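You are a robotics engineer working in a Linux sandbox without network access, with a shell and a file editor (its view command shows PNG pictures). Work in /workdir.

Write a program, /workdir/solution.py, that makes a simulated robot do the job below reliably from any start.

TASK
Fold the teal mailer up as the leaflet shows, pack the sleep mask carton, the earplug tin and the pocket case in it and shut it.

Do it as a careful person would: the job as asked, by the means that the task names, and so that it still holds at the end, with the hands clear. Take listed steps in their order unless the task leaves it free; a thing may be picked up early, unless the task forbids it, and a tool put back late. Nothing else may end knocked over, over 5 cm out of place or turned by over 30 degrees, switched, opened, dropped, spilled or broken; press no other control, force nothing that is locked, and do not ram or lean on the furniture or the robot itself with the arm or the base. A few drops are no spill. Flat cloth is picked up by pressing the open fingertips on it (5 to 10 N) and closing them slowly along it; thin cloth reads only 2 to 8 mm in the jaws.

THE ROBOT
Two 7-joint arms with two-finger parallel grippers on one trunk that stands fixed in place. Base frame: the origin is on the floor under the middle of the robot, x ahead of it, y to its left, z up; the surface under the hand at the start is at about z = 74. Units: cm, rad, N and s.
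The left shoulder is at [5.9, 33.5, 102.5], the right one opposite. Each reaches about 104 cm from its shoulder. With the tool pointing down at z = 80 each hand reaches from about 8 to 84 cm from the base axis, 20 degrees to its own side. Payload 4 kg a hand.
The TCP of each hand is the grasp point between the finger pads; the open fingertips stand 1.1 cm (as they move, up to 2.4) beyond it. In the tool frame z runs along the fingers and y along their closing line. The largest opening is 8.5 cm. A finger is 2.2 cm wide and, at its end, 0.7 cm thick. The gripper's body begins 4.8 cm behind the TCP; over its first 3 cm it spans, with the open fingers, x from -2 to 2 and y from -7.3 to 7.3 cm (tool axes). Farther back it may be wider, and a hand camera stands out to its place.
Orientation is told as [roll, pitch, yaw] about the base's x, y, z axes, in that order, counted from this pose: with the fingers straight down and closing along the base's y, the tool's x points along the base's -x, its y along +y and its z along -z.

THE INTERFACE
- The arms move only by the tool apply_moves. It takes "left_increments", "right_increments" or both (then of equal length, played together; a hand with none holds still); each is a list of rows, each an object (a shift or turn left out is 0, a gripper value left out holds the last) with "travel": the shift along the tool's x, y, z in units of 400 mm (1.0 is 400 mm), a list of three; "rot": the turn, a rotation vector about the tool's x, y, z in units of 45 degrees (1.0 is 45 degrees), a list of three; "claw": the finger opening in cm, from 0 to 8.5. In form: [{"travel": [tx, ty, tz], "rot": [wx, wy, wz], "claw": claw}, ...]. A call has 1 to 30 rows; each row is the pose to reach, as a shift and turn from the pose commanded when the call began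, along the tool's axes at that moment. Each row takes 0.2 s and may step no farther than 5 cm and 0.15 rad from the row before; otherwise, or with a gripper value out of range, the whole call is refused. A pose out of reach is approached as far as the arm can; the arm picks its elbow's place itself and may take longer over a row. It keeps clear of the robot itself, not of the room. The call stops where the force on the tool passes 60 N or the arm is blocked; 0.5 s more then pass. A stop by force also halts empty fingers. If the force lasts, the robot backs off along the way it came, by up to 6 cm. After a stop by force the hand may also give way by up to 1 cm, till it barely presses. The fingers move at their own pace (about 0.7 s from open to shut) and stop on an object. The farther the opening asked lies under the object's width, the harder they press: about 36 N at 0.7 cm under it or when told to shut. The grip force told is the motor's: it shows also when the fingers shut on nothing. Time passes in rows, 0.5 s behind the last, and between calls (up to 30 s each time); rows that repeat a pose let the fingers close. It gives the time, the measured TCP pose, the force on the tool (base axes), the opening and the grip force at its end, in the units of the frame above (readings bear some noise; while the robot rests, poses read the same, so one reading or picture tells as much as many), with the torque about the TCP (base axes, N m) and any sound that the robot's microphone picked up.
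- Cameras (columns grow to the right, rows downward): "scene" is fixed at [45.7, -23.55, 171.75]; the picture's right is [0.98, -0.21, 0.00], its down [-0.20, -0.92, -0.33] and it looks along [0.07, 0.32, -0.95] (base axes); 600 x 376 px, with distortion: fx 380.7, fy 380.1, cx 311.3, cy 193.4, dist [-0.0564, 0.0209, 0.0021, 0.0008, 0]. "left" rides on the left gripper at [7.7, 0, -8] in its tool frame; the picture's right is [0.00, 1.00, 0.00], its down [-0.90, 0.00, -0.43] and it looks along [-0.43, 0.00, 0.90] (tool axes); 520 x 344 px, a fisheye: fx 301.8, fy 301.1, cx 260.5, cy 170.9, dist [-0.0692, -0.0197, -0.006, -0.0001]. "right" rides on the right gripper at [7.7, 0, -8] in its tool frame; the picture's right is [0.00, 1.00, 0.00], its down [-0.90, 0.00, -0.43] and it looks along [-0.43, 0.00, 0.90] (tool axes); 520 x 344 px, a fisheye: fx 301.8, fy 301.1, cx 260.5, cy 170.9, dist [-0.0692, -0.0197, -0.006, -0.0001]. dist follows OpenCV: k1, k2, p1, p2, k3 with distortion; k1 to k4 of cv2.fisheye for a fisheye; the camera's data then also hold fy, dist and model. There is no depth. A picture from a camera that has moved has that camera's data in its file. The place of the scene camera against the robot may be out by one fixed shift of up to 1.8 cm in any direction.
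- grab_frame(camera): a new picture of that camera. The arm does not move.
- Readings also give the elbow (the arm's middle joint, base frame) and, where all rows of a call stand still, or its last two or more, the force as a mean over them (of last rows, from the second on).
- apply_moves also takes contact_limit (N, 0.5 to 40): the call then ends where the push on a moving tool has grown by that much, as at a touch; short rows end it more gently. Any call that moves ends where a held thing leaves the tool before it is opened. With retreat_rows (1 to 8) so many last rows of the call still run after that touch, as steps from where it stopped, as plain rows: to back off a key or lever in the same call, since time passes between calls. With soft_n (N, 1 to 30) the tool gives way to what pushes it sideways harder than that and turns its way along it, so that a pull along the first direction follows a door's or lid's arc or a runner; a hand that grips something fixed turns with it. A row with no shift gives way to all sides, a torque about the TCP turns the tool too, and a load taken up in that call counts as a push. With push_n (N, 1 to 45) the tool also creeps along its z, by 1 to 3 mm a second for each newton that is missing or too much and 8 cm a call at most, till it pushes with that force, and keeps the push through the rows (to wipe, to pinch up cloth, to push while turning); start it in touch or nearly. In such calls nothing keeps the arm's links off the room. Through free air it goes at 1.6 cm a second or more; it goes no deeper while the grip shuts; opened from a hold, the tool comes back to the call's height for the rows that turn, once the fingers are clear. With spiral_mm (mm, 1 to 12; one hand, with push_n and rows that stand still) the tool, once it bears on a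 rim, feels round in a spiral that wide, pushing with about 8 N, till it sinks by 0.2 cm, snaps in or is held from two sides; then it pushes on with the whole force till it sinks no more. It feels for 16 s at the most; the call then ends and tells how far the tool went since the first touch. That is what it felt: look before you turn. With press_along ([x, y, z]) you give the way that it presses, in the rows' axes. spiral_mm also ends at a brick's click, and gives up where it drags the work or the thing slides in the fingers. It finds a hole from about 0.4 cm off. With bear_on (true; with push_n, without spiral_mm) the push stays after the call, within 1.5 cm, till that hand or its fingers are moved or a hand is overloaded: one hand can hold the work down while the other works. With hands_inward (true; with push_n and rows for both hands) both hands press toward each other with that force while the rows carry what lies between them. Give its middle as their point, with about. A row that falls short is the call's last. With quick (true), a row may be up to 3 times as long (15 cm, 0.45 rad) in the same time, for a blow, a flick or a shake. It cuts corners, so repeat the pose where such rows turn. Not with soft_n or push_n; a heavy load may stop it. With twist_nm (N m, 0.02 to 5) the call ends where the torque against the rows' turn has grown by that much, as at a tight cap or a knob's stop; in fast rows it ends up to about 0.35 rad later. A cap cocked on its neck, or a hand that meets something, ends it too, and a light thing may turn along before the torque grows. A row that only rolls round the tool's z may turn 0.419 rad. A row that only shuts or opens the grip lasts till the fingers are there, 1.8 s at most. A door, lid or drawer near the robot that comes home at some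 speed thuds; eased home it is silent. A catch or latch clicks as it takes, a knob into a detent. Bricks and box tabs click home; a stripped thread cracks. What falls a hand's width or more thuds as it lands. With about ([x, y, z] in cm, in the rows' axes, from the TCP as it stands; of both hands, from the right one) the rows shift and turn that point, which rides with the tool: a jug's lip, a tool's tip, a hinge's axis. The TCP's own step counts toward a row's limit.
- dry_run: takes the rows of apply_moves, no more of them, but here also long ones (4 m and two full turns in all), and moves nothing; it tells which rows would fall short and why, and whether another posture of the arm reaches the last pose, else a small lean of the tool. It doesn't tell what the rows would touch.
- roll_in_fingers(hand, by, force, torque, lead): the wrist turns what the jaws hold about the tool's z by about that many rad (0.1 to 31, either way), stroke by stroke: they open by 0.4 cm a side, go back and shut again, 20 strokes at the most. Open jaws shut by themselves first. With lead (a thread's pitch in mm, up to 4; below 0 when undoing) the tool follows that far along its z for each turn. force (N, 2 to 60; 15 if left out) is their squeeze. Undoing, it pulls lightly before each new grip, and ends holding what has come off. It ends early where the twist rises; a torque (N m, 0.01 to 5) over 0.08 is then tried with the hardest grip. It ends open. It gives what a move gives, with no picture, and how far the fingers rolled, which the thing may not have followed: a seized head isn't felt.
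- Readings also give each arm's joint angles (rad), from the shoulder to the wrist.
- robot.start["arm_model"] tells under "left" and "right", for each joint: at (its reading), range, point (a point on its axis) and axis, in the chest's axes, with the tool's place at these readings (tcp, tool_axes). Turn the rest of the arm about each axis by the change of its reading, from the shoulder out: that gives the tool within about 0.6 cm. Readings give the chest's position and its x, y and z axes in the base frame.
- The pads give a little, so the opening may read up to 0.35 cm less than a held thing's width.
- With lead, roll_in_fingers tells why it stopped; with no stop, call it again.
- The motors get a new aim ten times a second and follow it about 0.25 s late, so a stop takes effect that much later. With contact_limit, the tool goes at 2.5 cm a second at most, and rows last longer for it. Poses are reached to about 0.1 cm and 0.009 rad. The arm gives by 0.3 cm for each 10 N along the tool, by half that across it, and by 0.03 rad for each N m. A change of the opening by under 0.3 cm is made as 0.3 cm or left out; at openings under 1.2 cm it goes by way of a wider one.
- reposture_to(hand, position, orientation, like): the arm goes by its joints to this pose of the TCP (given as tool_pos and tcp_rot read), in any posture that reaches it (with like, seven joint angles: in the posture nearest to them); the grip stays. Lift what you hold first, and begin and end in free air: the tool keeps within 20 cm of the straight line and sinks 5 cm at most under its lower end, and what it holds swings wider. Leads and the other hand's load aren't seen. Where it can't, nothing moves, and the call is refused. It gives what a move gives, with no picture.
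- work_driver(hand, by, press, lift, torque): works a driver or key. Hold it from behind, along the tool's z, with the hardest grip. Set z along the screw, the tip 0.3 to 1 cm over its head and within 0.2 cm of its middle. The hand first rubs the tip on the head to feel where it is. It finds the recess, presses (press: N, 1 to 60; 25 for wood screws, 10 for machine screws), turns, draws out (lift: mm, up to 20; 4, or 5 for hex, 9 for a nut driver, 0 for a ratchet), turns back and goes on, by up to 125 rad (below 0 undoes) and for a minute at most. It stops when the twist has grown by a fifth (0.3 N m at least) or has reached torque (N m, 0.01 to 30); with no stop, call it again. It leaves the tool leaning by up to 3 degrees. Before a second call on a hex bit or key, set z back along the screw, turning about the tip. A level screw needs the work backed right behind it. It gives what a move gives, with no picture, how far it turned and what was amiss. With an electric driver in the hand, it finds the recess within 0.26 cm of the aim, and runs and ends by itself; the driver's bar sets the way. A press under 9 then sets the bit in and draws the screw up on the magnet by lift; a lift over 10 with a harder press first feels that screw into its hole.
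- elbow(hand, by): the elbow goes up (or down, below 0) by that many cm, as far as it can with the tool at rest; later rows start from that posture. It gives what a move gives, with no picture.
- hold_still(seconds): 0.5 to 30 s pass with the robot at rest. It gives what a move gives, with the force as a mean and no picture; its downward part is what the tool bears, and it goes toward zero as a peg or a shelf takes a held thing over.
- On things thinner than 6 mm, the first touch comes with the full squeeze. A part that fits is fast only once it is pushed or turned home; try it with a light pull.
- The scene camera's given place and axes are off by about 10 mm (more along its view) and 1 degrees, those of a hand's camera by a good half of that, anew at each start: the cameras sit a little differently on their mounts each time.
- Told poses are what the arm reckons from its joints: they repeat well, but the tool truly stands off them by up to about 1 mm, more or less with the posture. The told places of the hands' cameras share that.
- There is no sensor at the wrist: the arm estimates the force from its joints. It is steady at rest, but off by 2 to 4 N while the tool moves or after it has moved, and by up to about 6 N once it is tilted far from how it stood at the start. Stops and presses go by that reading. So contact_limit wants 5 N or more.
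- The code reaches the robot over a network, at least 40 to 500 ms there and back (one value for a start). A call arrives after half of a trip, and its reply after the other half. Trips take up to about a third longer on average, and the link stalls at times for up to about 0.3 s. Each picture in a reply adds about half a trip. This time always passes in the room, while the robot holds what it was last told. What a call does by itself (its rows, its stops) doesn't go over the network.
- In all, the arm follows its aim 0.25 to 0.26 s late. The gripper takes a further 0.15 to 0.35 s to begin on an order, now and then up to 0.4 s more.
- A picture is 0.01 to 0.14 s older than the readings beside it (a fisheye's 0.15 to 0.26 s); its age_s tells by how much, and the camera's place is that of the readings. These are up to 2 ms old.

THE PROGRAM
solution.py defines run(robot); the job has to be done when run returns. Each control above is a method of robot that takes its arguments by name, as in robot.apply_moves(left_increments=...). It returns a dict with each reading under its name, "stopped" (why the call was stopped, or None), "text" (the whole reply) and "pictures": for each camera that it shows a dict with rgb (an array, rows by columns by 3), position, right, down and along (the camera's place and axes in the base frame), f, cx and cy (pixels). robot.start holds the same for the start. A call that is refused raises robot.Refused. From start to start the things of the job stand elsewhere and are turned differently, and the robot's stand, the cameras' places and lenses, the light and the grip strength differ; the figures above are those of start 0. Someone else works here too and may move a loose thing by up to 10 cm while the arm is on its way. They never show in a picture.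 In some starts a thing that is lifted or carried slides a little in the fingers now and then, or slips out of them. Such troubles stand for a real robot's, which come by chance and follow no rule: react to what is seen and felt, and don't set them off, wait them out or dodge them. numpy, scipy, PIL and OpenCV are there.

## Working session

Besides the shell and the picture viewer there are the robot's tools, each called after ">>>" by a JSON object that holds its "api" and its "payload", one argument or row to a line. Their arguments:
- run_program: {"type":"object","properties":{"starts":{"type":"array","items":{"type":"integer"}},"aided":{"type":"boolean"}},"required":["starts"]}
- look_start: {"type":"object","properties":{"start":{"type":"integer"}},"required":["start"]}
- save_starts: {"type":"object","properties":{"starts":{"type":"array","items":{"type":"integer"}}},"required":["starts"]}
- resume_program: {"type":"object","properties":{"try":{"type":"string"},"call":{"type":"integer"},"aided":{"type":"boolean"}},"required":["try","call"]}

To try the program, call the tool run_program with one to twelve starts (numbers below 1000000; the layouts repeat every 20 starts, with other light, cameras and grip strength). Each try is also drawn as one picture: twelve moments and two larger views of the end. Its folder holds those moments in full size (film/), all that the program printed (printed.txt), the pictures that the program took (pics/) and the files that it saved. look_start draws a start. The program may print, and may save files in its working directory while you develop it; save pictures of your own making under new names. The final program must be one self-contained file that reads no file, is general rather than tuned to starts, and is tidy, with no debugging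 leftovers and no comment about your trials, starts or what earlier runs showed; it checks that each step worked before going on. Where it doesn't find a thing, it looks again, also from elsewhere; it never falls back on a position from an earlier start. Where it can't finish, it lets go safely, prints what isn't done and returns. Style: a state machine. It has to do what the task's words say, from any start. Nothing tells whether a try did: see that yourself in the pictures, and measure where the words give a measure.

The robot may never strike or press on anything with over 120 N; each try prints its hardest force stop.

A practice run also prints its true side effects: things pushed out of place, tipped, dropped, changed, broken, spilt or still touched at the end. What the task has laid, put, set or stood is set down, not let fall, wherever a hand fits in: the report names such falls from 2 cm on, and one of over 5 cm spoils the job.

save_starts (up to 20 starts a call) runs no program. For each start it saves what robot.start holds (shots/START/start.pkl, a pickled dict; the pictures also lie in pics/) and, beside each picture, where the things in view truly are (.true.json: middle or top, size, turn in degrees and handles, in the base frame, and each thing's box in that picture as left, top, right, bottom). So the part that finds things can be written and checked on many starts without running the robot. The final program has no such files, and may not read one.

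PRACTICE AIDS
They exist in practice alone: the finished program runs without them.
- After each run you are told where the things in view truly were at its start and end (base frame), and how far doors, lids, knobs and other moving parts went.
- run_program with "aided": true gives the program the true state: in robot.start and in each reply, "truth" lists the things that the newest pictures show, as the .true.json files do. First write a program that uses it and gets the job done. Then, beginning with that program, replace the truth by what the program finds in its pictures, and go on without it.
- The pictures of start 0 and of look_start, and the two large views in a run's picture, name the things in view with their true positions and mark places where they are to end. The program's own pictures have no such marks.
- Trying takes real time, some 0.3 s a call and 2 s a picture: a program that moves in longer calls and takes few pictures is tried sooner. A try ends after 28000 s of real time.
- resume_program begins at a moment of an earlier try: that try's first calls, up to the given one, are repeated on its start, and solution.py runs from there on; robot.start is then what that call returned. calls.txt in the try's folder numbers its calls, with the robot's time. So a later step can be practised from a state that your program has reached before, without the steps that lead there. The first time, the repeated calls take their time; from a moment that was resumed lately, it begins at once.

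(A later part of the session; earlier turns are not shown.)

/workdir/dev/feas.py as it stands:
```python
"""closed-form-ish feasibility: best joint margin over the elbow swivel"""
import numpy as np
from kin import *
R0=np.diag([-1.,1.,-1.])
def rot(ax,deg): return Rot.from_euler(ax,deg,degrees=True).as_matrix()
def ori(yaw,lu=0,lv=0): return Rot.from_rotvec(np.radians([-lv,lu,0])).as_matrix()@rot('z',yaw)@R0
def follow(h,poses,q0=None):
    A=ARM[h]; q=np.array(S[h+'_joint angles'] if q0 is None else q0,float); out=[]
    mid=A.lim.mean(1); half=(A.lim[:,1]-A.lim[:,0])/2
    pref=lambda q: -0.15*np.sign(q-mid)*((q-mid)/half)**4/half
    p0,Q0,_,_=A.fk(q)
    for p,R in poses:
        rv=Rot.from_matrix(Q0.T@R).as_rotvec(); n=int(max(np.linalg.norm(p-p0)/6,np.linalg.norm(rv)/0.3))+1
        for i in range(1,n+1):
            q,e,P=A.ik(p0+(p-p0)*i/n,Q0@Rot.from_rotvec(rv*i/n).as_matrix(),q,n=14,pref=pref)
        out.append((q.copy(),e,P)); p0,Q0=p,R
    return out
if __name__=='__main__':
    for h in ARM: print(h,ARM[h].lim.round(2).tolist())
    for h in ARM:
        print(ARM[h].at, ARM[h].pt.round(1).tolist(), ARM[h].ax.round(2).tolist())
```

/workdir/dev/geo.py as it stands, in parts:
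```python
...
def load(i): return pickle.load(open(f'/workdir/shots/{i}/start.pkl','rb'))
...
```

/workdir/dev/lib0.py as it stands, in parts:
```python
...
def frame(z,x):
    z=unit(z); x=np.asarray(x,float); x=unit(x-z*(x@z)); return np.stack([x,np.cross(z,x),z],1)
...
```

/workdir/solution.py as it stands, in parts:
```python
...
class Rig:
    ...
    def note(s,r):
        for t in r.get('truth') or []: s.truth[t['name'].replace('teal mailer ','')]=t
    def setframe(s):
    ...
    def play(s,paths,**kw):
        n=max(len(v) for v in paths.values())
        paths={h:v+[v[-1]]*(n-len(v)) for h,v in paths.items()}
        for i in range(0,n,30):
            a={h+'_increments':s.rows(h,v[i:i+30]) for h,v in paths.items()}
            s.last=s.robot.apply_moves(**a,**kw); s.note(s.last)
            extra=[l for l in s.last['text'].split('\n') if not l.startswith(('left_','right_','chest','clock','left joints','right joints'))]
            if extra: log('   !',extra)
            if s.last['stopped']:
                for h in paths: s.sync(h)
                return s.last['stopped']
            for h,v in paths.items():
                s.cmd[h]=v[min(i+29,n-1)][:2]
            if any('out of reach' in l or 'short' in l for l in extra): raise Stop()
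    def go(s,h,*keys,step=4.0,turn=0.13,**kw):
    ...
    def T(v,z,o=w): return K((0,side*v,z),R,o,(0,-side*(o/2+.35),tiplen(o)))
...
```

```bash
cd /workdir/dev; python3 - <<'EOF'
from geo import *
from feas import *
np.set_printoptions(precision=2,suppress=True,linewidth=200)
for i in range(20):
    S=load(i); print(i,*[f"{S[h+'_tool_pos']} {np.degrees(S[h+'_tcp_rot']).round(0)} j{np.array(S[h+'_joint angles']).round(1)}" for h in('left','right')])
for h,s in (('left',1),('right',-1)):
    for p in ((30,50*s,100),(32,45*s,102)):
        for tw in (0,45*s,90*s):
            o=follow(h,[(np.array(p,float),ori(tw))]); print(h,p,tw,o[0][0],o[0][2][3].round(0))
print(S.keys()); print(S['text'][:200]); print(S['pictures']['left'].keys())
EOF
```

```text
0 [50.36, 20.31, 100.53] [ 0. -0. -0.] j[-0.2  0.5 -0.7  1.5  0.3  1.3  2.6] [50.44, -20.24, 105.32] [ 0.  0. -0.] j[-0.2  0.5 -0.9  1.4  0.4  1.5  2.5]
1 [48.55, 24.43, 101.05] [0. 0. 0.] j[-0.2  0.4 -0.5  1.6  0.2  1.3  2.8] [43.35, -15.46, 106.5] [-0.  0.  0.] j[-0.1  0.3 -0.8  1.5  0.2  1.4  2.5]
2 [53.08, 25.12, 99.2] [0. 0. 0.] j[-0.5  0.8 -1.2  1.4  0.7  1.4  2.4] [45.07, -8.98, 105.3] [0. 0. 0.] j[ 0.4  0.4 -0.3  1.4  0.1  1.4  2.5]
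3 [40.88, 21.07, 108.26] [ 0. -0.  0.] j[-0.6  0.5 -1.5  1.6  0.5  1.6  2.3] [43.21, -15.74, 105.5] [ 0. -0.  0.] j[-0.1  0.3 -0.8  1.5  0.2  1.4  2.5]
4 [51.53, 17.25, 100.6] [0. 0. 0.] j[-0.1  0.5 -0.6  1.4  0.3  1.3  2.5] [50.77, -19.18, 101.39] [0. 0. 0.] j[-0.2  0.6 -0.9  1.4  0.4  1.4  2.5]
5 [52.04, 15.71, 103.36] [ 0. -0.  0.] j[ 0.1  0.5 -0.5  1.3  0.2  1.4  2.6] [54.05, -31.89, 98.48] [ 0. -0. -0.] j[-0.6  0.7 -1.1  1.4  0.6  1.4  2.6]
6 [56.51, 38.72, 99.39] [ 0. -0.  0.] j[ 0.5  0.7  1.2  1.4 -0.7  1.5 -2.5] [45.73, -4.63, 100.01] [0. 0. 0.] j[ 0.5  0.5 -0.2  1.4  0.1  1.3  2.4]
7 [42.78, 16.86, 107.77] [0. 0. 0.] j[-0.1  0.3 -0.7  1.5  0.2  1.4  2.5] [52.13, -15.35, 100.33] [ 0.  0. -0.] j[-0.   0.6 -0.7  1.4  0.3  1.3  2.5]
8 [46.77, 27.63, 107.4] [ 0. -0. -0.] j[-0.6  0.4 -1.1  1.5  0.4  1.5  2.6] [49.69, -22.13, 104.5] [ 0.  0. -0.] j[-0.4  0.6 -1.1  1.4  0.5  1.5  2.5]
9 [47.05, 27.21, 107.41] [0. 0. 0.] j[-0.5  0.4 -1.   1.5  0.3  1.5  2.7] [50.55, -19.88, 98.49] [0. 0. 0.] j[-0.2  0.6 -0.9  1.5  0.4  1.3  2.5]
10 [55.35, 29.51, 97.61] [0. 0. 0.] j[-0.4  0.6 -0.9  1.4  0.5  1.3  2.7] [44.57, -11.3, 103.41] [0. 0. 0.] j[ 0.1  0.4 -0.6  1.5  0.2  1.3  2.4]
11 [50.13, 20.96, 99.81] [0. 0. 0.] j[-0.1  0.5 -0.6  1.5  0.3  1.3  2.6] [54.32, -31.44, 98.57] [ 0. -0.  0.] j[-0.6  0.7 -1.1  1.4  0.6  1.4  2.6]
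12 [53.15, 33.2, 101.35] [-0.  0.  0.] j[-0.7  0.8 -1.4  1.4  0.8  1.6  2.5] [51.14, -18.4, 98.47] [ 0. -0. -0.] j[-0.2  0.6 -0.8  1.5  0.4  1.3  2.5]
13 [50.48, 43.18, 103.1] [-0.  0.  0.] j[ 0.5  0.5  1.1  1.5 -0.5  1.4 -2.5] [53.78, -7.97, 100.8] [ 0. -0. -0.] j[ 0.2  0.6 -0.5  1.2  0.3  1.4  2.4]
14 [53.53, 9.38, 98.74] [0. 0. 0.] j[ 0.2  0.6 -0.5  1.3  0.3  1.3  2.5] [51.16, -29.71, 99.04] [0. 0. 0.] j[-0.6  0.6 -1.1  1.5  0.5  1.3  2.6]
15 [47.59, 26.25, 106.76] [0. 0. 0.] j[ 2.4 -0.8  1.4  1.5  0.8  1.7  2.2] [44.32, -12.16, 104.14] [0. 0. 0.] j[ 0.   0.4 -0.7  1.5  0.2  1.4  2.4]
16 [51.41, 17.69, 104.04] [0. 0. 0.] j[-0.3  0.6 -1.1  1.3  0.6  1.5  2.4] [46.42, -28.27, 104.91] [ 0.  0. -0.] j[-0.7  0.6 -1.4  1.5  0.6  1.5  2.4]
17 [52.18, 34.67, 102.12] [-0.  0.  0.] j[ 0.5  0.5  0.9  1.5 -0.4  1.4 -2.8] [43.01, -16.31, 106.65] [0. 0. 0.] j[-0.1  0.3 -0.8  1.5  0.2  1.4  2.5]
18 [49.47, 22.57, 100.85] [ 0. -0.  0.] j[-0.2  0.4 -0.6  1.5  0.3  1.3  2.7] [42.64, -17.15, 106.38] [0. 0. 0.] j[-0.2  0.3 -0.8  1.5  0.2  1.4  2.5]
19 [48.74, 24.02, 100.62] [ 0.  0. -0.] j[-0.2  0.4 -0.5  1.6  0.2  1.2  2.7] [43.47, -14.92, 105.72] [0. 0. 0.] j[-0.   0.3 -0.7  1.5  0.2  1.4  2.5]
left (30, 50, 100) 0 [-1.8   0.56 -1.73  1.97  0.58  1.32  3.03] [ -0.  54. 138.]
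left (30, 50, 100) 45 [-1.16  0.05 -0.56  1.98  0.03  1.12  2.95] [  6.  35. 145.]
left (30, 50, 100) 90 [-0.96  0.04 -0.35  1.98  0.01  1.12  2.18] [  6.  34. 145.]
left (32, 45, 102) 0 [-1.74  0.42 -1.72  1.94  0.44  1.3   3.02] [  2.  49. 141.]
left (32, 45, 102) 45 [-1.02  0.   -0.58  1.95  0.    1.19  2.8 ] [  5.  33. 145.]
left (32, 45, 102) 90 [-0.82 -0.   -0.38  1.95 -0.    1.19  2.01] [  5.  33. 145.]
right (30, -50, 100) 0 [-1.8   0.58 -1.74  1.97  0.59  1.33  3.01] [ -0. -55. 138.]
right (30, -50, 100) -45 [-1.4   0.07 -0.81  1.97  0.05  1.12  2.92] [  6. -35. 145.]
right (30, -50, 100) -90 [-1.14  0.05 -0.54  1.98  0.03  1.12  2.16] [  6. -35. 145.]
right (32, -45, 102) 0 [-1.74  0.43 -1.73  1.94  0.44  1.3   3.01] [  2. -49. 141.]
right (32, -45, 102) -45 [-1.23  0.01 -0.79  1.94  0.01  1.19  2.8 ] [  5. -33. 145.]
right (32, -45, 102) -90 [-1.    0.   -0.56  1.95  0.    1.19  2.01] [  5. -33. 145.]
dict_keys(['stopped', 'text', 'clock', 'left_tool_pos', 'left_tcp_rot', 'left_force', 'left_ft_torque', 'left_opening', 'left_gripper_force', 'left_joint angles', 'left_elbow', 'right_tool_pos', 'right_tcp_rot', 'right_force', 'right_ft_torque', 'right_opening', 'right_gripper_force', 'right_joint angles', 'right_elbow', 'chest position', 'chest axes', 'pictures', 'arm_model'])
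clock: 0.0
left_tool_pos: [48.74, 24.02, 100.62]
left_tcp_rot: [0.0, 0.0, -0.001]
left_force: [0.0, 0.0, 0.0]
left_ft_torque: [0.0, 0.0, 0.0]
left_opening: 8.52
left_gripper_force: 0.1
left_joint angl
dict_keys(['position', 'right', 'down', 'along', 'f', 'cx', 'cy', 'fy', 'dist', 'model', 'age_s', 'rgb'])
```

```bash
mkdir -p /workdir/src; cd /workdir/src; cat > a_head.py <<'EOF'
"""Fold the teal mailer, pack three things in it and shut it.

Lengths are in cm and angles in degrees. A side is +1 (left) or -1 (right) and also names that hand.
The mailer's frame has its origin on the table under the middle of the floor panel, u toward the lid,
v to the left and z up.
"""
from collections import namedtuple

import cv2
import numpy as np
from scipy.spatial.transform import Rotation

LEFT, RIGHT = 1, -1
HAND = {LEFT: "left", RIGHT: "right"}
TABLE = 74.0
UP = np.array([0.0, 0.0, 1.0])
FINGERS_DOWN = np.diag([-1.0, 1.0, -1.0])
SHUT_TIP = (0.0, 0.0, 2.4)

Pose = namedtuple("Pose", "p R claw")


class Trouble(Exception):
    """A step did not work; the state machine looks again and repeats it."""


# ---------------------------------------------------------------- geometry

def vec(*values):
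    return np.array(values, float)


def unit(v):
    return np.asarray(v, float) / np.linalg.norm(v)


def cos_sin(angle):
    return np.cos(np.radians(angle)), np.sin(np.radians(angle))


def wrap(angle, period=360.0):
    return (angle + period / 2) % period - period / 2


def turn(axis, angle):
    """Rotation matrix about an axis, which is a vector or one of 'x', 'y', 'z'."""
    if isinstance(axis, str):
        axis = np.eye(3)["xyz".index(axis)]
    return cv2.Rodrigues(np.radians(angle) * np.asarray(axis, float))[0]


def tool(twist, ahead=0.0, left=0.0):
    """Fingers down, twisted about the vertical, the wrist leaning ahead and to the left."""
    return cv2.Rodrigues(np.radians(vec(-left, ahead, 0)))[0] @ turn("z", twist) @ FINGERS_DOWN


def tip_length(opening):
    """How far the fingertips stand beyond the TCP at an opening."""
    return np.sqrt(5.75 ** 2 - (opening / 2 - 0.57) ** 2) - 3.32


class Frame:
    """An upright frame on the table."""

    def __init__(self, x=0.0, y=0.0, yaw=0.0):
        self.origin, self.yaw, self.axes = vec(x, y, TABLE), yaw, turn("z", yaw)

    def world(self, points):
        return self.origin + np.asarray(points, float) @ self.axes.T

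    def local(self, points):
        return (np.asarray(points, float) - self.origin) @ self.axes

    def pose(self, point, R, claw=None, at=SHUT_TIP):
        """The pose that brings the tool's point `at` to a point of this frame."""
        R = self.axes @ R
        return Pose(self.world(point) - R @ np.asarray(at, float), R, claw)


EOF
cat > b_arms.py <<'EOF'
# ---------------------------------------------------------------- arms

def lean_and_twist(side, R):
    """An orientation as lean (a rotation vector) and twist, counted so that the wrist can follow."""
    back = -R[:, 2]
    axis = np.cross(UP, back)
    size = np.linalg.norm(axis)
    lean = axis / size * np.arctan2(size, back[2]) if size > 1e-9 else np.zeros(3)
    flat = cv2.Rodrigues(-lean)[0] @ R @ FINGERS_DOWN
    twist = side * np.degrees(np.arctan2(flat[1, 0], flat[0, 0]))
    return np.r_[lean, np.radians(side * ((twist + 62) % 360 - 62))]


def shoulder(side):
    return vec(5.9, 33.5 * side, 102.5)


def within_reach(side, place, make):
    """make(ahead, left) with the least lean toward the shoulder that leaves the arm some slack."""
    toward = unit((shoulder(side) - place)[:2])
    for lean in range(0, 50, 3):
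        pose = make(*(lean * toward))
        if np.linalg.norm(pose.p - 31 * pose.R[:, 2] - shoulder(side)) < 68:
            break
    return pose


class Arms:
    """Moves both hands through lists of poses."""

    HOME = {LEFT: Pose(vec(41, 50, 102), tool(90), None), RIGHT: Pose(vec(43, -38, 102), tool(-90), None)}
    HOME_JOINTS = [-0.55, 0.3, -0.3, 1.7, 0.1, 1.2, 1.9]

    def __init__(self, robot):
        self.robot, self.reply, self.clicks = robot, robot.start, 0
        self.base = {side: self.measured(side) for side in HAND}
        self.goal = dict(self.base)

    def measured(self, side):
        R = Rotation.from_euler("xyz", self.reply[HAND[side] + "_tcp_rot"]).as_matrix() @ FINGERS_DOWN
        return Pose(np.array(self.reply[HAND[side] + "_tool_pos"], float), R, None)

    def point(self, side, at=SHUT_TIP):
        pose = self.measured(side)
        return pose.p + pose.R @ np.asarray(at, float)

    def opening(self, side):
        return self.reply[HAND[side] + "_opening"]

    def force(self, side):
        return np.array(self.reply[HAND[side] + "_force"], float)

    def note(self, reply):
        self.reply = reply
        self.clicks += sum(line.count("click") for line in reply["text"].splitlines() if "heard" in line)
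        return reply

    def path(self, side, keys, step, pace):
        p, R = self.base[side][:2]
        rows = []
        for key in keys:
            a, b = lean_and_twist(side, R), lean_and_twist(side, key.R)
            count = max(1, int(np.ceil(max(np.linalg.norm(key.p - p) / step, np.linalg.norm(b - a) / pace) - 1e-6)))
            for part in np.arange(1, count + 1) / count:
                mid = a + (b - a) * part
                Q = cv2.Rodrigues(mid[:3])[0] @ turn("z", np.degrees(mid[3])) @ FINGERS_DOWN
                rows.append(Pose(p + (key.p - p) * part, Q, key.claw))
            p, R = key[:2]
        return rows

    def increments(self, side, rows):
        p, R = self.base[side][:2]
        return [dict(travel=(R.T @ (row.p - p) / 40).tolist(),
                     rot=(Rotation.from_matrix(R.T @ row.R).as_rotvec() / (np.pi / 4)).tolist(),
                     **({} if row.claw is None else {"claw": float(np.clip(row.claw, 0, 8.5))})) for row in rows]

    def play(self, keys, step=4.0, pace=0.12, carrying=False, **options):
        """Take each hand in `keys` through its poses. Returns why it stopped early, or None.

        A grip that is loosened on purpose also ends a call; unless something is carried, the rest is played then.
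        """
        paths = {side: self.path(side, poses, step, pace) for side, poses in keys.items()}
        self.goal.update({side: Pose(*path[-1][:2], None) for side, path in paths.items()})
        done, length = 0, max(map(len, paths.values()))
        while done < length:
            for side in HAND:
                if side not in paths and self.base[side].p is not self.goal[side].p:
                    paths[side] = [self.goal[side]]
            count = min(30, length - done)
            rows = {side: [path[min(i, len(path) - 1)] for i in range(done, done + count)]
                    for side, path in paths.items()}
            self.note(self.robot.apply_moves(
                **{HAND[side] + "_increments": self.increments(side, rows[side]) for side in rows}, **options))
            why = self.reply["stopped"]
            if not why and "approached as far as" in self.reply["text"]:
                why = "out of reach"
            if not why:
                self.base.update({side: rows[side][-1] for side in rows})
                done += count
                continue
            self.base = {side: self.measured(side) for side in HAND}
            if "left the tool" in why and not carrying:
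                row = re.search(r"in row (\d+)", self.reply["text"])
                done += int(row.group(1)) - 1 if row else 0
                for side in paths:
                    rest = paths[side][min(done, len(paths[side]) - 1):]
                    paths[side] = self.path(side, rest, step, pace)
                done, length = 0, max(map(len, paths.values()))
                continue
            self.goal.update({side: self.base[side] for side in keys})
            if carrying or "contact_limit" in options:
                return why
            raise Trouble(why)
        return None

    def move(self, side, *keys, **options):
        return self.play({side: keys}, **options)

    def shift(self, side, by, claw=None):
        """The hand's present goal, shifted."""
        return Pose(self.goal[side].p + by, self.goal[side].R, claw)

    def grip(self, side, claw):
        self.move(side, self.shift(side, 0, claw))
        return self.opening(side)

    def way_home(self, side):
        """Straight up to a safe height, then over to the hand's resting place."""
        return [self.shift(side, UP * max(0.0, TABLE + 27 - self.goal[side].p[2])), self.HOME[side]]

    def rest(self, *sides):
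        self.play({side: self.way_home(side) for side in sides})

    def settle_posture(self, side):
        """Bring the arm to its resting place in the posture that all steps start from."""
        home = self.HOME[side]
        angles = Rotation.from_matrix(home.R @ FINGERS_DOWN).as_euler("xyz")
        self.note(self.robot.reposture_to(hand=HAND[side], position=home.p.tolist(),
                                          orientation=angles.tolist(), like=self.HOME_JOINTS))
        self.base[side] = self.goal[side] = self.measured(side)


EOF
sed -i 's/^from collections import namedtuple/import re\nfrom collections import namedtuple/' a_head.py
cd ..; cat > dev/exp.py <<'EOF'

import json, traceback
np.set_printoptions(precision=2,suppress=True,linewidth=200)
def log(*a): open('log.txt','a').write(' '.join(str(x) for x in a)+'\n')
def viewpose(side,target,twist,dist,ahead=0,left=0):
    def make(a,l):
        R=tool(twist,ahead+a,left+l); ray=R@unit((-0.23,0,1))
        return Pose(target-ray*dist-R@vec(7.7,0,-8),R,8.5)
    return within_reach(side,target,make)
def run(robot):
    try:
        A=Arms(robot); T={}
        def pic(s):
            r=robot.grab_frame(camera=HAND[s]); T.update({t['name']:t for t in r['truth']})
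        for s in HAND:
            A.move(s,A.shift(s,vec(-4,0,106-A.goal[s].p[2]),8.5)); A.settle_posture(s); log(s,A.reply[HAND[s]+'_joint angles'],A.reply[HAND[s]+'_elbow'],A.reply['clock'])
        A.play({s:[Pose(vec(33,24*s+4,110),tool(10*s),8.5)] for s in HAND}); pic(1); pic(-1)
        m=T['teal mailer']; F=Frame(*m['centre'][:2],m['yaw']+90); c=F.world((5,0,0))
        for s in HAND:
            A.rest(-s)
            for tw,ah in ((10,0),(90,0),(175,-5)):
                A.move(s,viewpose(s,c,tw*s,38,ah)); pic(s); log(s,tw,A.reply[HAND[s]+'_joint angles'],A.reply[HAND[s]+'_elbow'])
        A.rest(-1)
        json.dump(T,open('truth.json','w'))
        if abs(m['centre'][0]-48.2)<0.1:
            A.move(-1,Pose(vec(30,0,95),tool(0),8.5))
            for x in (19,21,23,25):
              for y in (12,28):
                for ah,dx,z in ((0,0,75.1),(-10,1.5,76.5),(-22,4,78)):
                    rows=A.increments(-1,A.path(-1,[Pose(vec(x+dx,y,z+10),tool(0,ah),None),Pose(vec(x+dx,y,z),tool(0,ah),None)],6,0.2))
                    r=robot.dry_run(right_increments=rows); log(x,y,ah,r['text'][:230].replace('\n',' '))
    except Exception: log(traceback.format_exc()[-900:])
EOF
cat src/a_head.py src/b_arms.py dev/exp.py > solution.py
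```

```text
(no output)
```

>>> {"api": "run_program", "payload": {
  "starts": [0,6,15,4],
  "aided": true
}}

```text
start 0: the program ran to its end; ended at 52 s after 47 calls; force stops 0; side effects: none; picture: runs/053_start0/film.png
truly, at the start (base frame, cm): teal mailer middle [48.2, 17.0, 74.1], turned -74.0 degrees; sleep mask carton middle [53.4, -15.0, 75.3], turned 28.0 degrees; teal mailer inside top [48.6, 17.1, 74.3], turned -74.0 degrees; earplug tin middle [56.7, -21.7, 75.3], turned 16.0 degrees; pocket case middle [60.1, -27.8, 75.3], turned 32.0 degrees; teal mailer back wall middle [56.7, 19.4, 74.1], turned to -0.0 degrees (shut 90.0, open 0.0); teal mailer left outer wall middle [45.0, 28.6, 74.1], turned to -0.0 degrees (shut 90.0, open 0.0); teal mailer left back ear middle [53.6, 29.9, 74.1], turned to 0.0 degrees (shut 90.0, open 0.0); teal mailer front wall middle [39.7, 14.7, 74.1], turned to 0.0 degrees (shut 90.0, open 0.0); teal mailer left wall top middle [44.0, 32.0, 74.1], turned to 0.0 degrees (shut 90.0, open 0.0); teal mailer left front ear middle [36.9, 25.3, 74.1], turned to -0.0 degrees (shut 90.0, open 0.0); teal mailer lid middle [65.0, 21.7, 74.1], turned to -0.0 degrees (shut 90.0, open 0.0); teal mailer right back ear middle [59.5, 8.8, 74.1], turned to 0.0 degrees (shut 90.0, open 0.0); teal mailer right outer wall middle [51.4, 5.5, 74.1], turned to -0.0 degrees (shut 90.0, open 0.0); teal mailer left lid wing middle [62.3, 31.4, 74.1], turned to 0.0 degrees (shut 90.0, open 0.0); teal mailer left inner wall middle [43.1, 35.3, 74.1], turned to 0.0 degrees (shut 90.0, open 0.0)
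truly, at the end (base frame, cm): teal mailer middle [48.2, 17.0, 74.1], turned -74.0 degrees; sleep mask carton middle [53.4, -15.0, 75.3], turned 28.0 degrees; teal mailer inside top [48.6, 17.1, 74.3], turned -74.0 degrees; earplug tin middle [56.7, -21.7, 75.3], turned 16.0 degrees; pocket case middle [60.1, -27.8, 75.3], turned 32.0 degrees; teal mailer right front ear middle [42.8, 4.1, 74.1], turned to -0.0 degrees (shut 90.0, open 0.0); teal mailer front wall middle [39.7, 14.7, 74.1], turned to 0.0 degrees (shut 90.0, open 0.0); teal mailer right outer wall middle [51.4, 5.5, 74.1], turned to -0.0 degrees (shut 90.0, open 0.0); teal mailer right wall top middle [52.3, 2.1, 74.1], turned to 0.0 degrees (shut 90.0, open 0.0); teal mailer right inner wall middle [53.2, -1.2, 74.1], turned to 0.0 degrees (shut 90.0, open 0.0); teal mailer left inner wall middle [43.1, 35.3, 74.1], turned to 0.0 degrees (shut 90.0, open 0.0); teal mailer left wall top middle [44.0, 32.0, 74.1], turned to 0.0 degrees (shut 90.0, open 0.0); teal mailer left front ear middle [36.9, 25.3, 74.1], turned to -0.0 degrees (shut 90.0, open 0.0); teal mailer left outer wall middle [45.0, 28.6, 74.1], turned to -0.0 degrees (shut 90.0, open 0.0); teal mailer left back ear middle [53.6, 29.9, 74.1], turned to 0.0 degrees (shut 90.0, open 0.0); teal mailer right back ear middle [59.5, 8.8, 74.1], turned to 0.0 degrees (shut 90.0, open 0.0)
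truly, parts that move: teal mailer back wall turns from 90 (shut) to 0 (open) degrees: -0 at the start, -0 to -0 on the way, -0 at the end; teal mailer left outer wall turns from 90 (shut) to 0 (open) degrees: -0 at the start, -0 to -0 on the way, -0 at the end; teal mailer left back ear turns from 90 (shut) to 0 (open) degrees: 0 at the start, 0 to 0 on the way, 0 at the end; teal mailer front wall turns from 90 (shut) to 0 (open) degrees: 0 at the start, 0 to 0 on the way, 0 at the end; teal mailer left wall top turns from 90 (shut) to 0 (open) degrees: 0 at the start, 0 to 0 on the way, 0 at the end; teal mailer left front ear turns from 90 (shut) to 0 (open) degrees: -0 at the start, -0 to -0 on the way, -0 at the end; teal mailer lid turns from 90 (shut) to 0 (open) degrees: -0 at the start, -0 to -0 on the way, -0 at the end; teal mailer right back ear turns from 90 (shut) to 0 (open) degrees: 0 at the start, 0 to 0 on the way, 0 at the end

start 6: the program ran to its end; ended at 55 s after 22 calls; force stops 0; side effects: none; picture: runs/053_start6/film.png
truly, at the start (base frame, cm): teal mailer middle [41.0, 30.4, 74.1], turned -86.0 degrees; sleep mask carton middle [46.2, -4.3, 75.3], turned -78.0 degrees; teal mailer inside top [41.4, 30.4, 74.3], turned -86.0 degrees; earplug tin middle [38.8, -5.6, 75.3], turned -90.0 degrees; pocket case middle [32.0, -7.1, 75.3], turned -74.0 degrees; teal mailer left lid wing middle [57.8, 41.5, 74.1], turned to 0.0 degrees (shut 90.0, open 0.0); teal mailer lid middle [58.4, 31.5, 74.1], turned to -0.0 degrees (shut 90.0, open 0.0); order tray middle [39.3, -5.5, 74.5], turned -80.0 degrees; teal mailer left back ear middle [48.9, 41.9, 74.1], turned to 0.0 degrees (shut 90.0, open 0.0); teal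 mailer back wall middle [49.8, 30.9, 74.1], turned to -0.0 degrees (shut 90.0, open 0.0); teal mailer tuck flap middle [66.6, 32.0, 74.1], turned to -0.0 degrees (shut 90.0, open 0.0); teal mailer left outer wall middle [40.2, 42.3, 74.1], turned to -0.0 degrees (shut 90.0, open 0.0); teal mailer right inner wall middle [42.2, 11.5, 74.1], turned to 0.0 degrees (shut 90.0, open 0.0); teal mailer right lid wing middle [59.0, 21.5, 74.1], turned to 0.0 degrees (shut 90.0, open 0.0); teal mailer left wall top middle [40.0, 45.8, 74.1], turned to 0.0 degrees (shut 90.0, open 0.0); leaflet middle [82.3, 28.4, 87.3], turned -105.0 degrees
truly, at the end (base frame, cm): teal mailer middle [41.0, 30.4, 74.1], turned -86.0 degrees; sleep mask carton middle [46.2, -4.3, 75.3], turned -78.0 degrees; teal mailer inside top [41.4, 30.4, 74.3], turned -86.0 degrees; earplug tin middle [38.8, -5.6, 75.3], turned -90.0 degrees; pocket case middle [32.0, -7.1, 75.3], turned -74.0 degrees; teal mailer left inner wall middle [39.7, 49.2, 74.1], turned to 0.0 degrees (shut 90.0, open 0.0); teal mailer left wall top middle [40.0, 45.8, 74.1], turned to 0.0 degrees (shut 90.0, open 0.0); teal mailer left outer wall middle [40.2, 42.3, 74.1], turned to -0.0 degrees (shut 90.0, open 0.0); teal mailer left back ear middle [48.9, 41.9, 74.1], turned to 0.0 degrees (shut 90.0, open 0.0); teal mailer left front ear middle [31.6, 40.8, 74.1], turned to -0.0 degrees (shut 90.0, open 0.0); teal mailer left lid wing middle [57.8, 41.5, 74.1], turned to 0.0 degrees (shut 90.0, open 0.0); teal mailer back wall middle [49.8, 30.9, 74.1], turned to -0.0 degrees (shut 90.0, open 0.0); teal mailer front wall middle [32.2, 29.8, 74.1], turned to 0.0 degrees (shut 90.0, open 0.0); teal mailer lid middle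 [58.4, 31.5, 74.1], turned to -0.0 degrees (shut 90.0, open 0.0); teal mailer tuck flap middle [66.6, 32.0, 74.1], turned to -0.0 degrees (shut 90.0, open 0.0); teal mailer right back ear middle [50.3, 19.9, 74.1], turned to 0.0 degrees (shut 90.0, open 0.0)
truly, parts that move: teal mailer left lid wing turns from 90 (shut) to 0 (open) degrees: 0 at the start, 0 to 0 on the way, 0 at the end; teal mailer lid turns from 90 (shut) to 0 (open) degrees: -0 at the start, -0 to -0 on the way, -0 at the end; teal mailer left back ear turns from 90 (shut) to 0 (open) degrees: 0 at the start, 0 to 0 on the way, 0 at the end; teal mailer back wall turns from 90 (shut) to 0 (open) degrees: -0 at the start, -0 to -0 on the way, -0 at the end; teal mailer tuck flap turns from 90 (shut) to 0 (open) degrees: -0 at the start, -0 to -0 on the way, -0 at the end; teal mailer left outer wall turns from 90 (shut) to 0 (open) degrees: -0 at the start, -0 to -0 on the way, -0 at the end; teal mailer right inner wall turns from 90 (shut) to 0 (open) degrees: 0 at the start, 0 to 0 on the way, 0 at the end; teal mailer right lid wing turns from 90 (shut) to 0 (open) degrees: 0 at the start, 0 to 0 on the way, 0 at the end

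start 15: the program ran to its end; ended at 52 s after 22 calls; force stops 0; side effects: none; picture: runs/053_start15/film.png
truly, at the start (base frame, cm): teal mailer middle [38.7, 20.5, 74.1], turned -118.0 degrees; sleep mask carton middle [65.1, -4.2, 75.3], turned -62.0 degrees; teal mailer inside top [39.1, 20.3, 74.3], turned -118.0 degrees; earplug tin middle [58.4, -7.5, 75.3], turned -74.0 degrees; pocket case middle [52.3, -10.9, 75.3], turned -58.0 degrees; teal mailer left back ear middle [51.5, 26.2, 74.1], turned to 0.0 degrees (shut 90.0, open 0.0); teal mailer left outer wall middle [44.3, 31.1, 74.1], turned to -0.0 degrees (shut 90.0, open 0.0); order tray middle [58.8, -7.3, 74.5], turned -64.0 degrees; teal mailer left wall top middle [45.9, 34.2, 74.1], turned to 0.0 degrees (shut 90.0, open 0.0); teal mailer back wall middle [46.5, 16.4, 74.1], turned to -0.0 degrees (shut 90.0, open 0.0); teal mailer right lid wing middle [49.6, 3.5, 74.1], turned to 0.0 degrees (shut 90.0, open 0.0); teal mailer left inner wall middle [47.5, 37.3, 74.1], turned to 0.0 degrees (shut 90.0, open 0.0); teal mailer left lid wing middle [58.9, 21.3, 74.1], turned to 0.0 degrees (shut 90.0, open 0.0); teal mailer left front ear middle [36.2, 34.3, 74.1], turned to -0.0 degrees (shut 90.0, open 0.0); teal mailer right back ear middle [41.3, 6.7, 74.1], turned to 0.0 degrees (shut 90.0, open 0.0); teal mailer lid middle [54.2, 12.4, 74.1], turned to -0.0 degrees (shut 90.0, open 0.0)
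truly, at the end (base frame, cm): teal mailer middle [38.7, 20.5, 74.1], turned -118.0 degrees; sleep mask carton middle [65.1, -4.2, 75.3], turned -62.0 degrees; teal mailer inside top [39.1, 20.3, 74.3], turned -118.0 degrees; earplug tin middle [58.4, -7.5, 75.3], turned -74.0 degrees; pocket case middle [52.3, -10.9, 75.3], turned -58.0 degrees; teal mailer left inner wall middle [47.5, 37.3, 74.1], turned to 0.0 degrees (shut 90.0, open 0.0); teal mailer left front ear middle [36.2, 34.3, 74.1], turned to -0.0 degrees (shut 90.0, open 0.0); teal mailer left wall top middle [45.9, 34.2, 74.1], turned to 0.0 degrees (shut 90.0, open 0.0); teal mailer left outer wall middle [44.3, 31.1, 74.1], turned to -0.0 degrees (shut 90.0, open 0.0); teal mailer left back ear middle [51.5, 26.2, 74.1], turned to 0.0 degrees (shut 90.0, open 0.0); teal mailer front wall middle [31.0, 24.6, 74.1], turned to 0.0 degrees (shut 90.0, open 0.0); teal mailer left lid wing middle [58.9, 21.3, 74.1], turned to 0.0 degrees (shut 90.0, open 0.0); teal mailer back wall middle [46.5, 16.4, 74.1], turned to -0.0 degrees (shut 90.0, open 0.0); order tray middle [58.8, -7.3, 74.5], turned -64.0 degrees
truly, parts that move: teal mailer left back ear turns from 90 (shut) to 0 (open) degrees: 0 at the start, 0 to 0 on the way, 0 at the end; teal mailer left outer wall turns from 90 (shut) to 0 (open) degrees: -0 at the start, -0 to -0 on the way, -0 at the end; teal mailer left wall top turns from 90 (shut) to 0 (open) degrees: 0 at the start, 0 to 0 on the way, 0 at the end; teal mailer back wall turns from 90 (shut) to 0 (open) degrees: -0 at the start, -0 to -0 on the way, -0 at the end; teal mailer right lid wing turns from 90 (shut) to 0 (open) degrees: 0 at the start, 0 to 0 on the way, 0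 at the end; teal mailer left inner wall turns from 90 (shut) to 0 (open) degrees: 0 at the start, 0 to 0 on the way, 0 at the end; teal mailer left lid wing turns from 90 (shut) to 0 (open) degrees: 0 at the start, 0 to 0 on the way, 0 at the end; teal mailer left front ear turns from 90 (shut) to 0 (open) degrees: -0 at the start, -0 to -0 on the way, -0 at the end

start 4: the program ran to its end; ended at 44 s after 22 calls; force stops 0; side effects: none; picture: runs/053_start4/film.png
truly, at the start (base frame, cm): teal mailer middle [36.3, 22.9, 74.1], turned -107.0 degrees; sleep mask carton middle [57.2, -28.3, 75.3], turned -152.0 degrees; teal mailer inside top [36.7, 22.8, 74.3], turned -107.0 degrees; earplug tin middle [53.9, -21.6, 75.3], turned -164.0 degrees; pocket case middle [50.5, -15.4, 75.3], turned -148.0 degrees; teal mailer lid middle [53.0, 17.8, 74.1], turned to -0.0 degrees (shut 90.0, open 0.0); order tray middle [54.2, -22.0, 74.5], turned -154.0 degrees; teal mailer back wall middle [44.8, 20.3, 74.1], turned to -0.0 degrees (shut 90.0, open 0.0); teal mailer right lid wing middle [50.2, 8.2, 74.1], turned to 0.0 degrees (shut 90.0, open 0.0); teal mailer tuck flap middle [60.9, 15.4, 74.1], turned to -0.0 degrees (shut 90.0, open 0.0); teal mailer left lid wing middle [56.0, 27.4, 74.1], turned to 0.0 degrees (shut 90.0, open 0.0); teal mailer right back ear middle [41.4, 9.8, 74.1], turned to 0.0 degrees (shut 90.0, open 0.0); teal mailer left back ear middle [47.8, 30.9, 74.1], turned to 0.0 degrees (shut 90.0, open 0.0); teal mailer right outer wall middle [32.9, 11.4, 74.1], turned to -0.0 degrees (shut 90.0, open 0.0); teal mailer left outer wall middle [39.8, 34.4, 74.1], turned to -0.0 degrees (shut 90.0, open 0.0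); teal mailer right wall top middle [31.8, 8.1, 74.1], turned to 0.0 degrees (shut 90.0, open 0.0)
truly, at the end (base frame, cm): teal mailer middle [36.3, 22.9, 74.1], turned -107.0 degrees; sleep mask carton middle [57.2, -28.3, 75.3], turned -152.0 degrees; teal mailer inside top [36.7, 22.8, 74.3], turned -107.0 degrees; earplug tin middle [53.9, -21.6, 75.3], turned -164.0 degrees; pocket case middle [50.5, -15.4, 75.3], turned -148.0 degrees; teal mailer left inner wall middle [41.8, 41.0, 74.1], turned to 0.0 degrees (shut 90.0, open 0.0); teal mailer left wall top middle [40.8, 37.7, 74.1], turned to 0.0 degrees (shut 90.0, open 0.0); teal mailer left outer wall middle [39.8, 34.4, 74.1], turned to -0.0 degrees (shut 90.0, open 0.0); teal mailer left front ear middle [31.2, 35.9, 74.1], turned to -0.0 degrees (shut 90.0, open 0.0); order tray middle [54.2, -22.0, 74.5], turned -154.0 degrees; teal mailer left back ear middle [47.8, 30.9, 74.1], turned to 0.0 degrees (shut 90.0, open 0.0); teal mailer left lid wing middle [56.0, 27.4, 74.1], turned to 0.0 degrees (shut 90.0, open 0.0); teal mailer front wall middle [28.0, 25.4, 74.1], turned to 0.0 degrees (shut 90.0, open 0.0); teal mailer back wall middle [44.8, 20.3, 74.1], turned to -0.0 degrees (shut 90.0, open 0.0); teal mailer lid middle [53.0, 17.8, 74.1], turned to -0.0 degrees (shut 90.0, open 0.0)
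truly, parts that move: teal mailer lid turns from 90 (shut) to 0 (open) degrees: -0 at the start, -0 to -0 on the way, -0 at the end; teal mailer back wall turns from 90 (shut) to 0 (open) degrees: -0 at the start, -0 to -0 on the way, -0 at the end; teal mailer right lid wing turns from 90 (shut) to 0 (open) degrees: 0 at the start, 0 to 0 on the way, 0 at the end; teal mailer tuck flap turns from 90 (shut) to 0 (open) degrees: -0 at the start, -0 to -0 on the way, -0 at the end; teal mailer left lid wing turns from 90 (shut) to 0 (open) degrees: 0 at the start, 0 to 0 on the way, 0 at the end; teal mailer right back ear turns from 90 (shut) to 0 (open) degrees: 0 at the start, 0 to 0 on the way, 0 at the end; teal mailer left back ear turns from 90 (shut) to 0 (open) degrees: 0 at the start, 0 to 0 on the way, 0 at the end; teal mailer right outer wall turns from 90 (shut) to 0 (open) degrees: -0 at the start, -0 to -0 on the way, -0 at the end
```

```bash
cd /workdir; dev/lg 4 | cut -c1-260
```

```text
runs/053_start0
1 [-0.689, 0.237, -0.293, 1.682, 0.072, 1.23, 1.953] [13.21, 39.61, 143.41] 3.7
-1 [-0.422, 0.209, -0.351, 1.726, 0.08, 1.222, 1.621] [13.5, -36.99, 143.69] 8.2
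1 10 [-0.065, 0.513, -0.625, 1.326, 0.295, 1.395, 2.414] [26.29, 35.01, 139.32]
1 90 [0.131, 0.485, -0.304, 1.295, 0.141, 1.386, 1.141] [25.39, 31.01, 139.81]
1 175 [0.326, 0.358, 0.003, 1.471, 0.024, 1.229, -0.246] [20.21, 28.82, 141.92]
-1 10 [0.604, 0.805, -0.642, 0.836, 0.482, 1.447, 1.901] [31.1, -16.48, 131.89]
-1 90 [0.672, 0.705, -0.374, 0.963, 0.265, 1.299, 0.59] [27.59, -16.61, 134.69]
-1 175 [0.873, 0.67, -0.024, 0.983, 0.094, 1.274, -0.82] [23.2, -13.31, 135.41]
19 12 0 every row is in reach
19 12 -10 every row is in reach
19 12 -22 every row is in reach
19 28 0 right hand would fall short: row 6, 7, 8 (row 6: the arm would meet the other arm; short by 0.9 cm and 0.0 rad; no clear posture reaches the last pose from here; it does with the tool turned by [0.0, 0.262, 0.0] rad about the base
19 28 -10 right hand would fall short: row 6, 7, 8 (row 6: the arm would meet the other arm; short by 2.1 cm and 0.017 rad; no clear posture reaches the last pose from here; it does with the tool turned by [0.0, 0.262, 0.0] rad about the ba
19 28 -22 right hand would fall short: row 5, 6, 7 (row 5: the arm would meet the other arm; short by 2.2 cm and 0.035 rad; no clear posture reaches the last pose from here; it does with the tool turned by [-0.175, 0.192, -0.07] rad about t
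21 12 0 every row is in reach
21 12 -10 every row is in reach
21 12 -22 every row is in reach
21 28 0 every row is in reach
21 28 -10 every row is in reach
21 28 -22 right hand would fall short: row 7 (row 7: the arm would meet the other arm; short by 4.5 cm and 0.0 rad; no clear posture reaches the last pose from here; it does with the tool turned by [-0.175, 0.192, -0.07] rad about the base 
23 12 0 every row is in reach
23 12 -10 every row is in reach
23 12 -22 every row is in reach
23 28 0 every row is in reach
23 28 -10 every row is in reach
23 28 -22 right hand would fall short: row 7 (row 7: the arm would meet the other arm; short by 1.4 cm and 0.0 rad; no clear posture reaches the last pose from here; it does with the tool turned by [-0.175, 0.192, -0.07] rad about the base 
25 12 0 every row is in reach
25 12 -10 every row is in reach
25 12 -22 every row is in reach
25 28 0 every row is in reach
25 28 -10 every row is in reach
25 28 -22 every row is in reach
runs/053_start15
1 [-0.625, 0.234, -0.215, 1.684, 0.056, 1.23, 1.969] [13.49, 39.09, 143.41] 9.6
-1 [-0.393, 0.202, -0.305, 1.728, 0.061, 1.22, 1.646] [13.41, -36.69, 143.71] 13.9
1 10 [-0.143, 0.291, -0.693, 1.637, 0.192, 1.281, 2.379] [17.5, 35.29, 142.91]
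1 90 [0.07, 0.276, -0.426, 1.609, 0.117, 1.281, 1.054] [17.21, 32.78, 143.01]
1 175 [0.237, 0.157, -0.216, 1.747, 0.077, 1.161, -0.387] [12.41, 31.99, 144.1]
-1 10 [0.724, 0.826, -0.672, 0.791, 0.49, 1.593, 1.777] [29.4, -13.2, 131.31]
-1 90 [0.775, 0.714, -0.403, 0.932, 0.274, 1.436, 0.468] [25.99, -14.3, 134.39]
-1 175 [0.977, 0.688, -0.058, 0.935, 0.117, 1.429, -0.948] [21.38, -11.2, 135.01]
runs/053_start4
1 [-0.639, 0.232, -0.223, 1.688, 0.049, 1.227, 1.976] [13.29, 39.11, 143.5] 3.6
-1 [-0.41, 0.208, -0.328, 1.724, 0.068, 1.223, 1.639] [13.59, -36.92, 143.68] 8.0
1 10 [-0.23, 0.218, -0.681, 1.724, 0.148, 1.257, 2.478] [14.31, 35.6, 143.6]
1 90 [-0.031, 0.215, -0.456, 1.695, 0.101, 1.264, 1.127] [14.69, 33.89, 143.59]
1 175 [0.099, 0.094, -0.286, 1.827, 0.066, 1.152, -0.321] [9.8, 33.18, 144.38]
-1 10 [0.752, 0.784, -0.672, 0.881, 0.48, 1.501, 1.707] [27.89, -13.39, 132.59]
-1 90 [0.853, 0.756, -0.386, 0.843, 0.278, 1.475, 0.428] [25.29, -11.79, 133.31]
-1 175 [1.028, 0.737, -0.084, 0.841, 0.145, 1.473, -1.009] [21.0, -9.09, 133.7]
runs/053_start6
1 [-0.634, 0.237, -0.218, 1.681, 0.049, 1.234, 1.976] [13.51, 39.21, 143.4] 14.9
-1 [-0.405, 0.204, -0.321, 1.726, 0.063, 1.22, 1.637] [13.51, -36.8, 143.69] 19.3
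1 10 [-0.365, 0.271, -0.555, 1.642, 0.154, 1.272, 2.747] [15.99, 37.51, 143.09]
1 90 [-0.162, 0.264, -0.314, 1.621, 0.089, 1.272, 1.401] [16.48, 35.3, 143.2]
1 175 [-0.028, 0.143, -0.108, 1.765, 0.026, 1.145, 0.002] [11.91, 33.69, 144.09]
-1 10 [0.773, 0.817, -0.667, 0.883, 0.536, 1.318, 1.691] [28.19, -12.19, 131.5]
-1 90 [0.871, 0.796, -0.394, 0.833, 0.311, 1.3, 0.407] [25.71, -10.52, 132.09]
-1 175 [1.051, 0.777, -0.059, 0.82, 0.14, 1.306, -1.019] [21.09, -7.7, 132.5]
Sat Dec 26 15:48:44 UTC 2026
```

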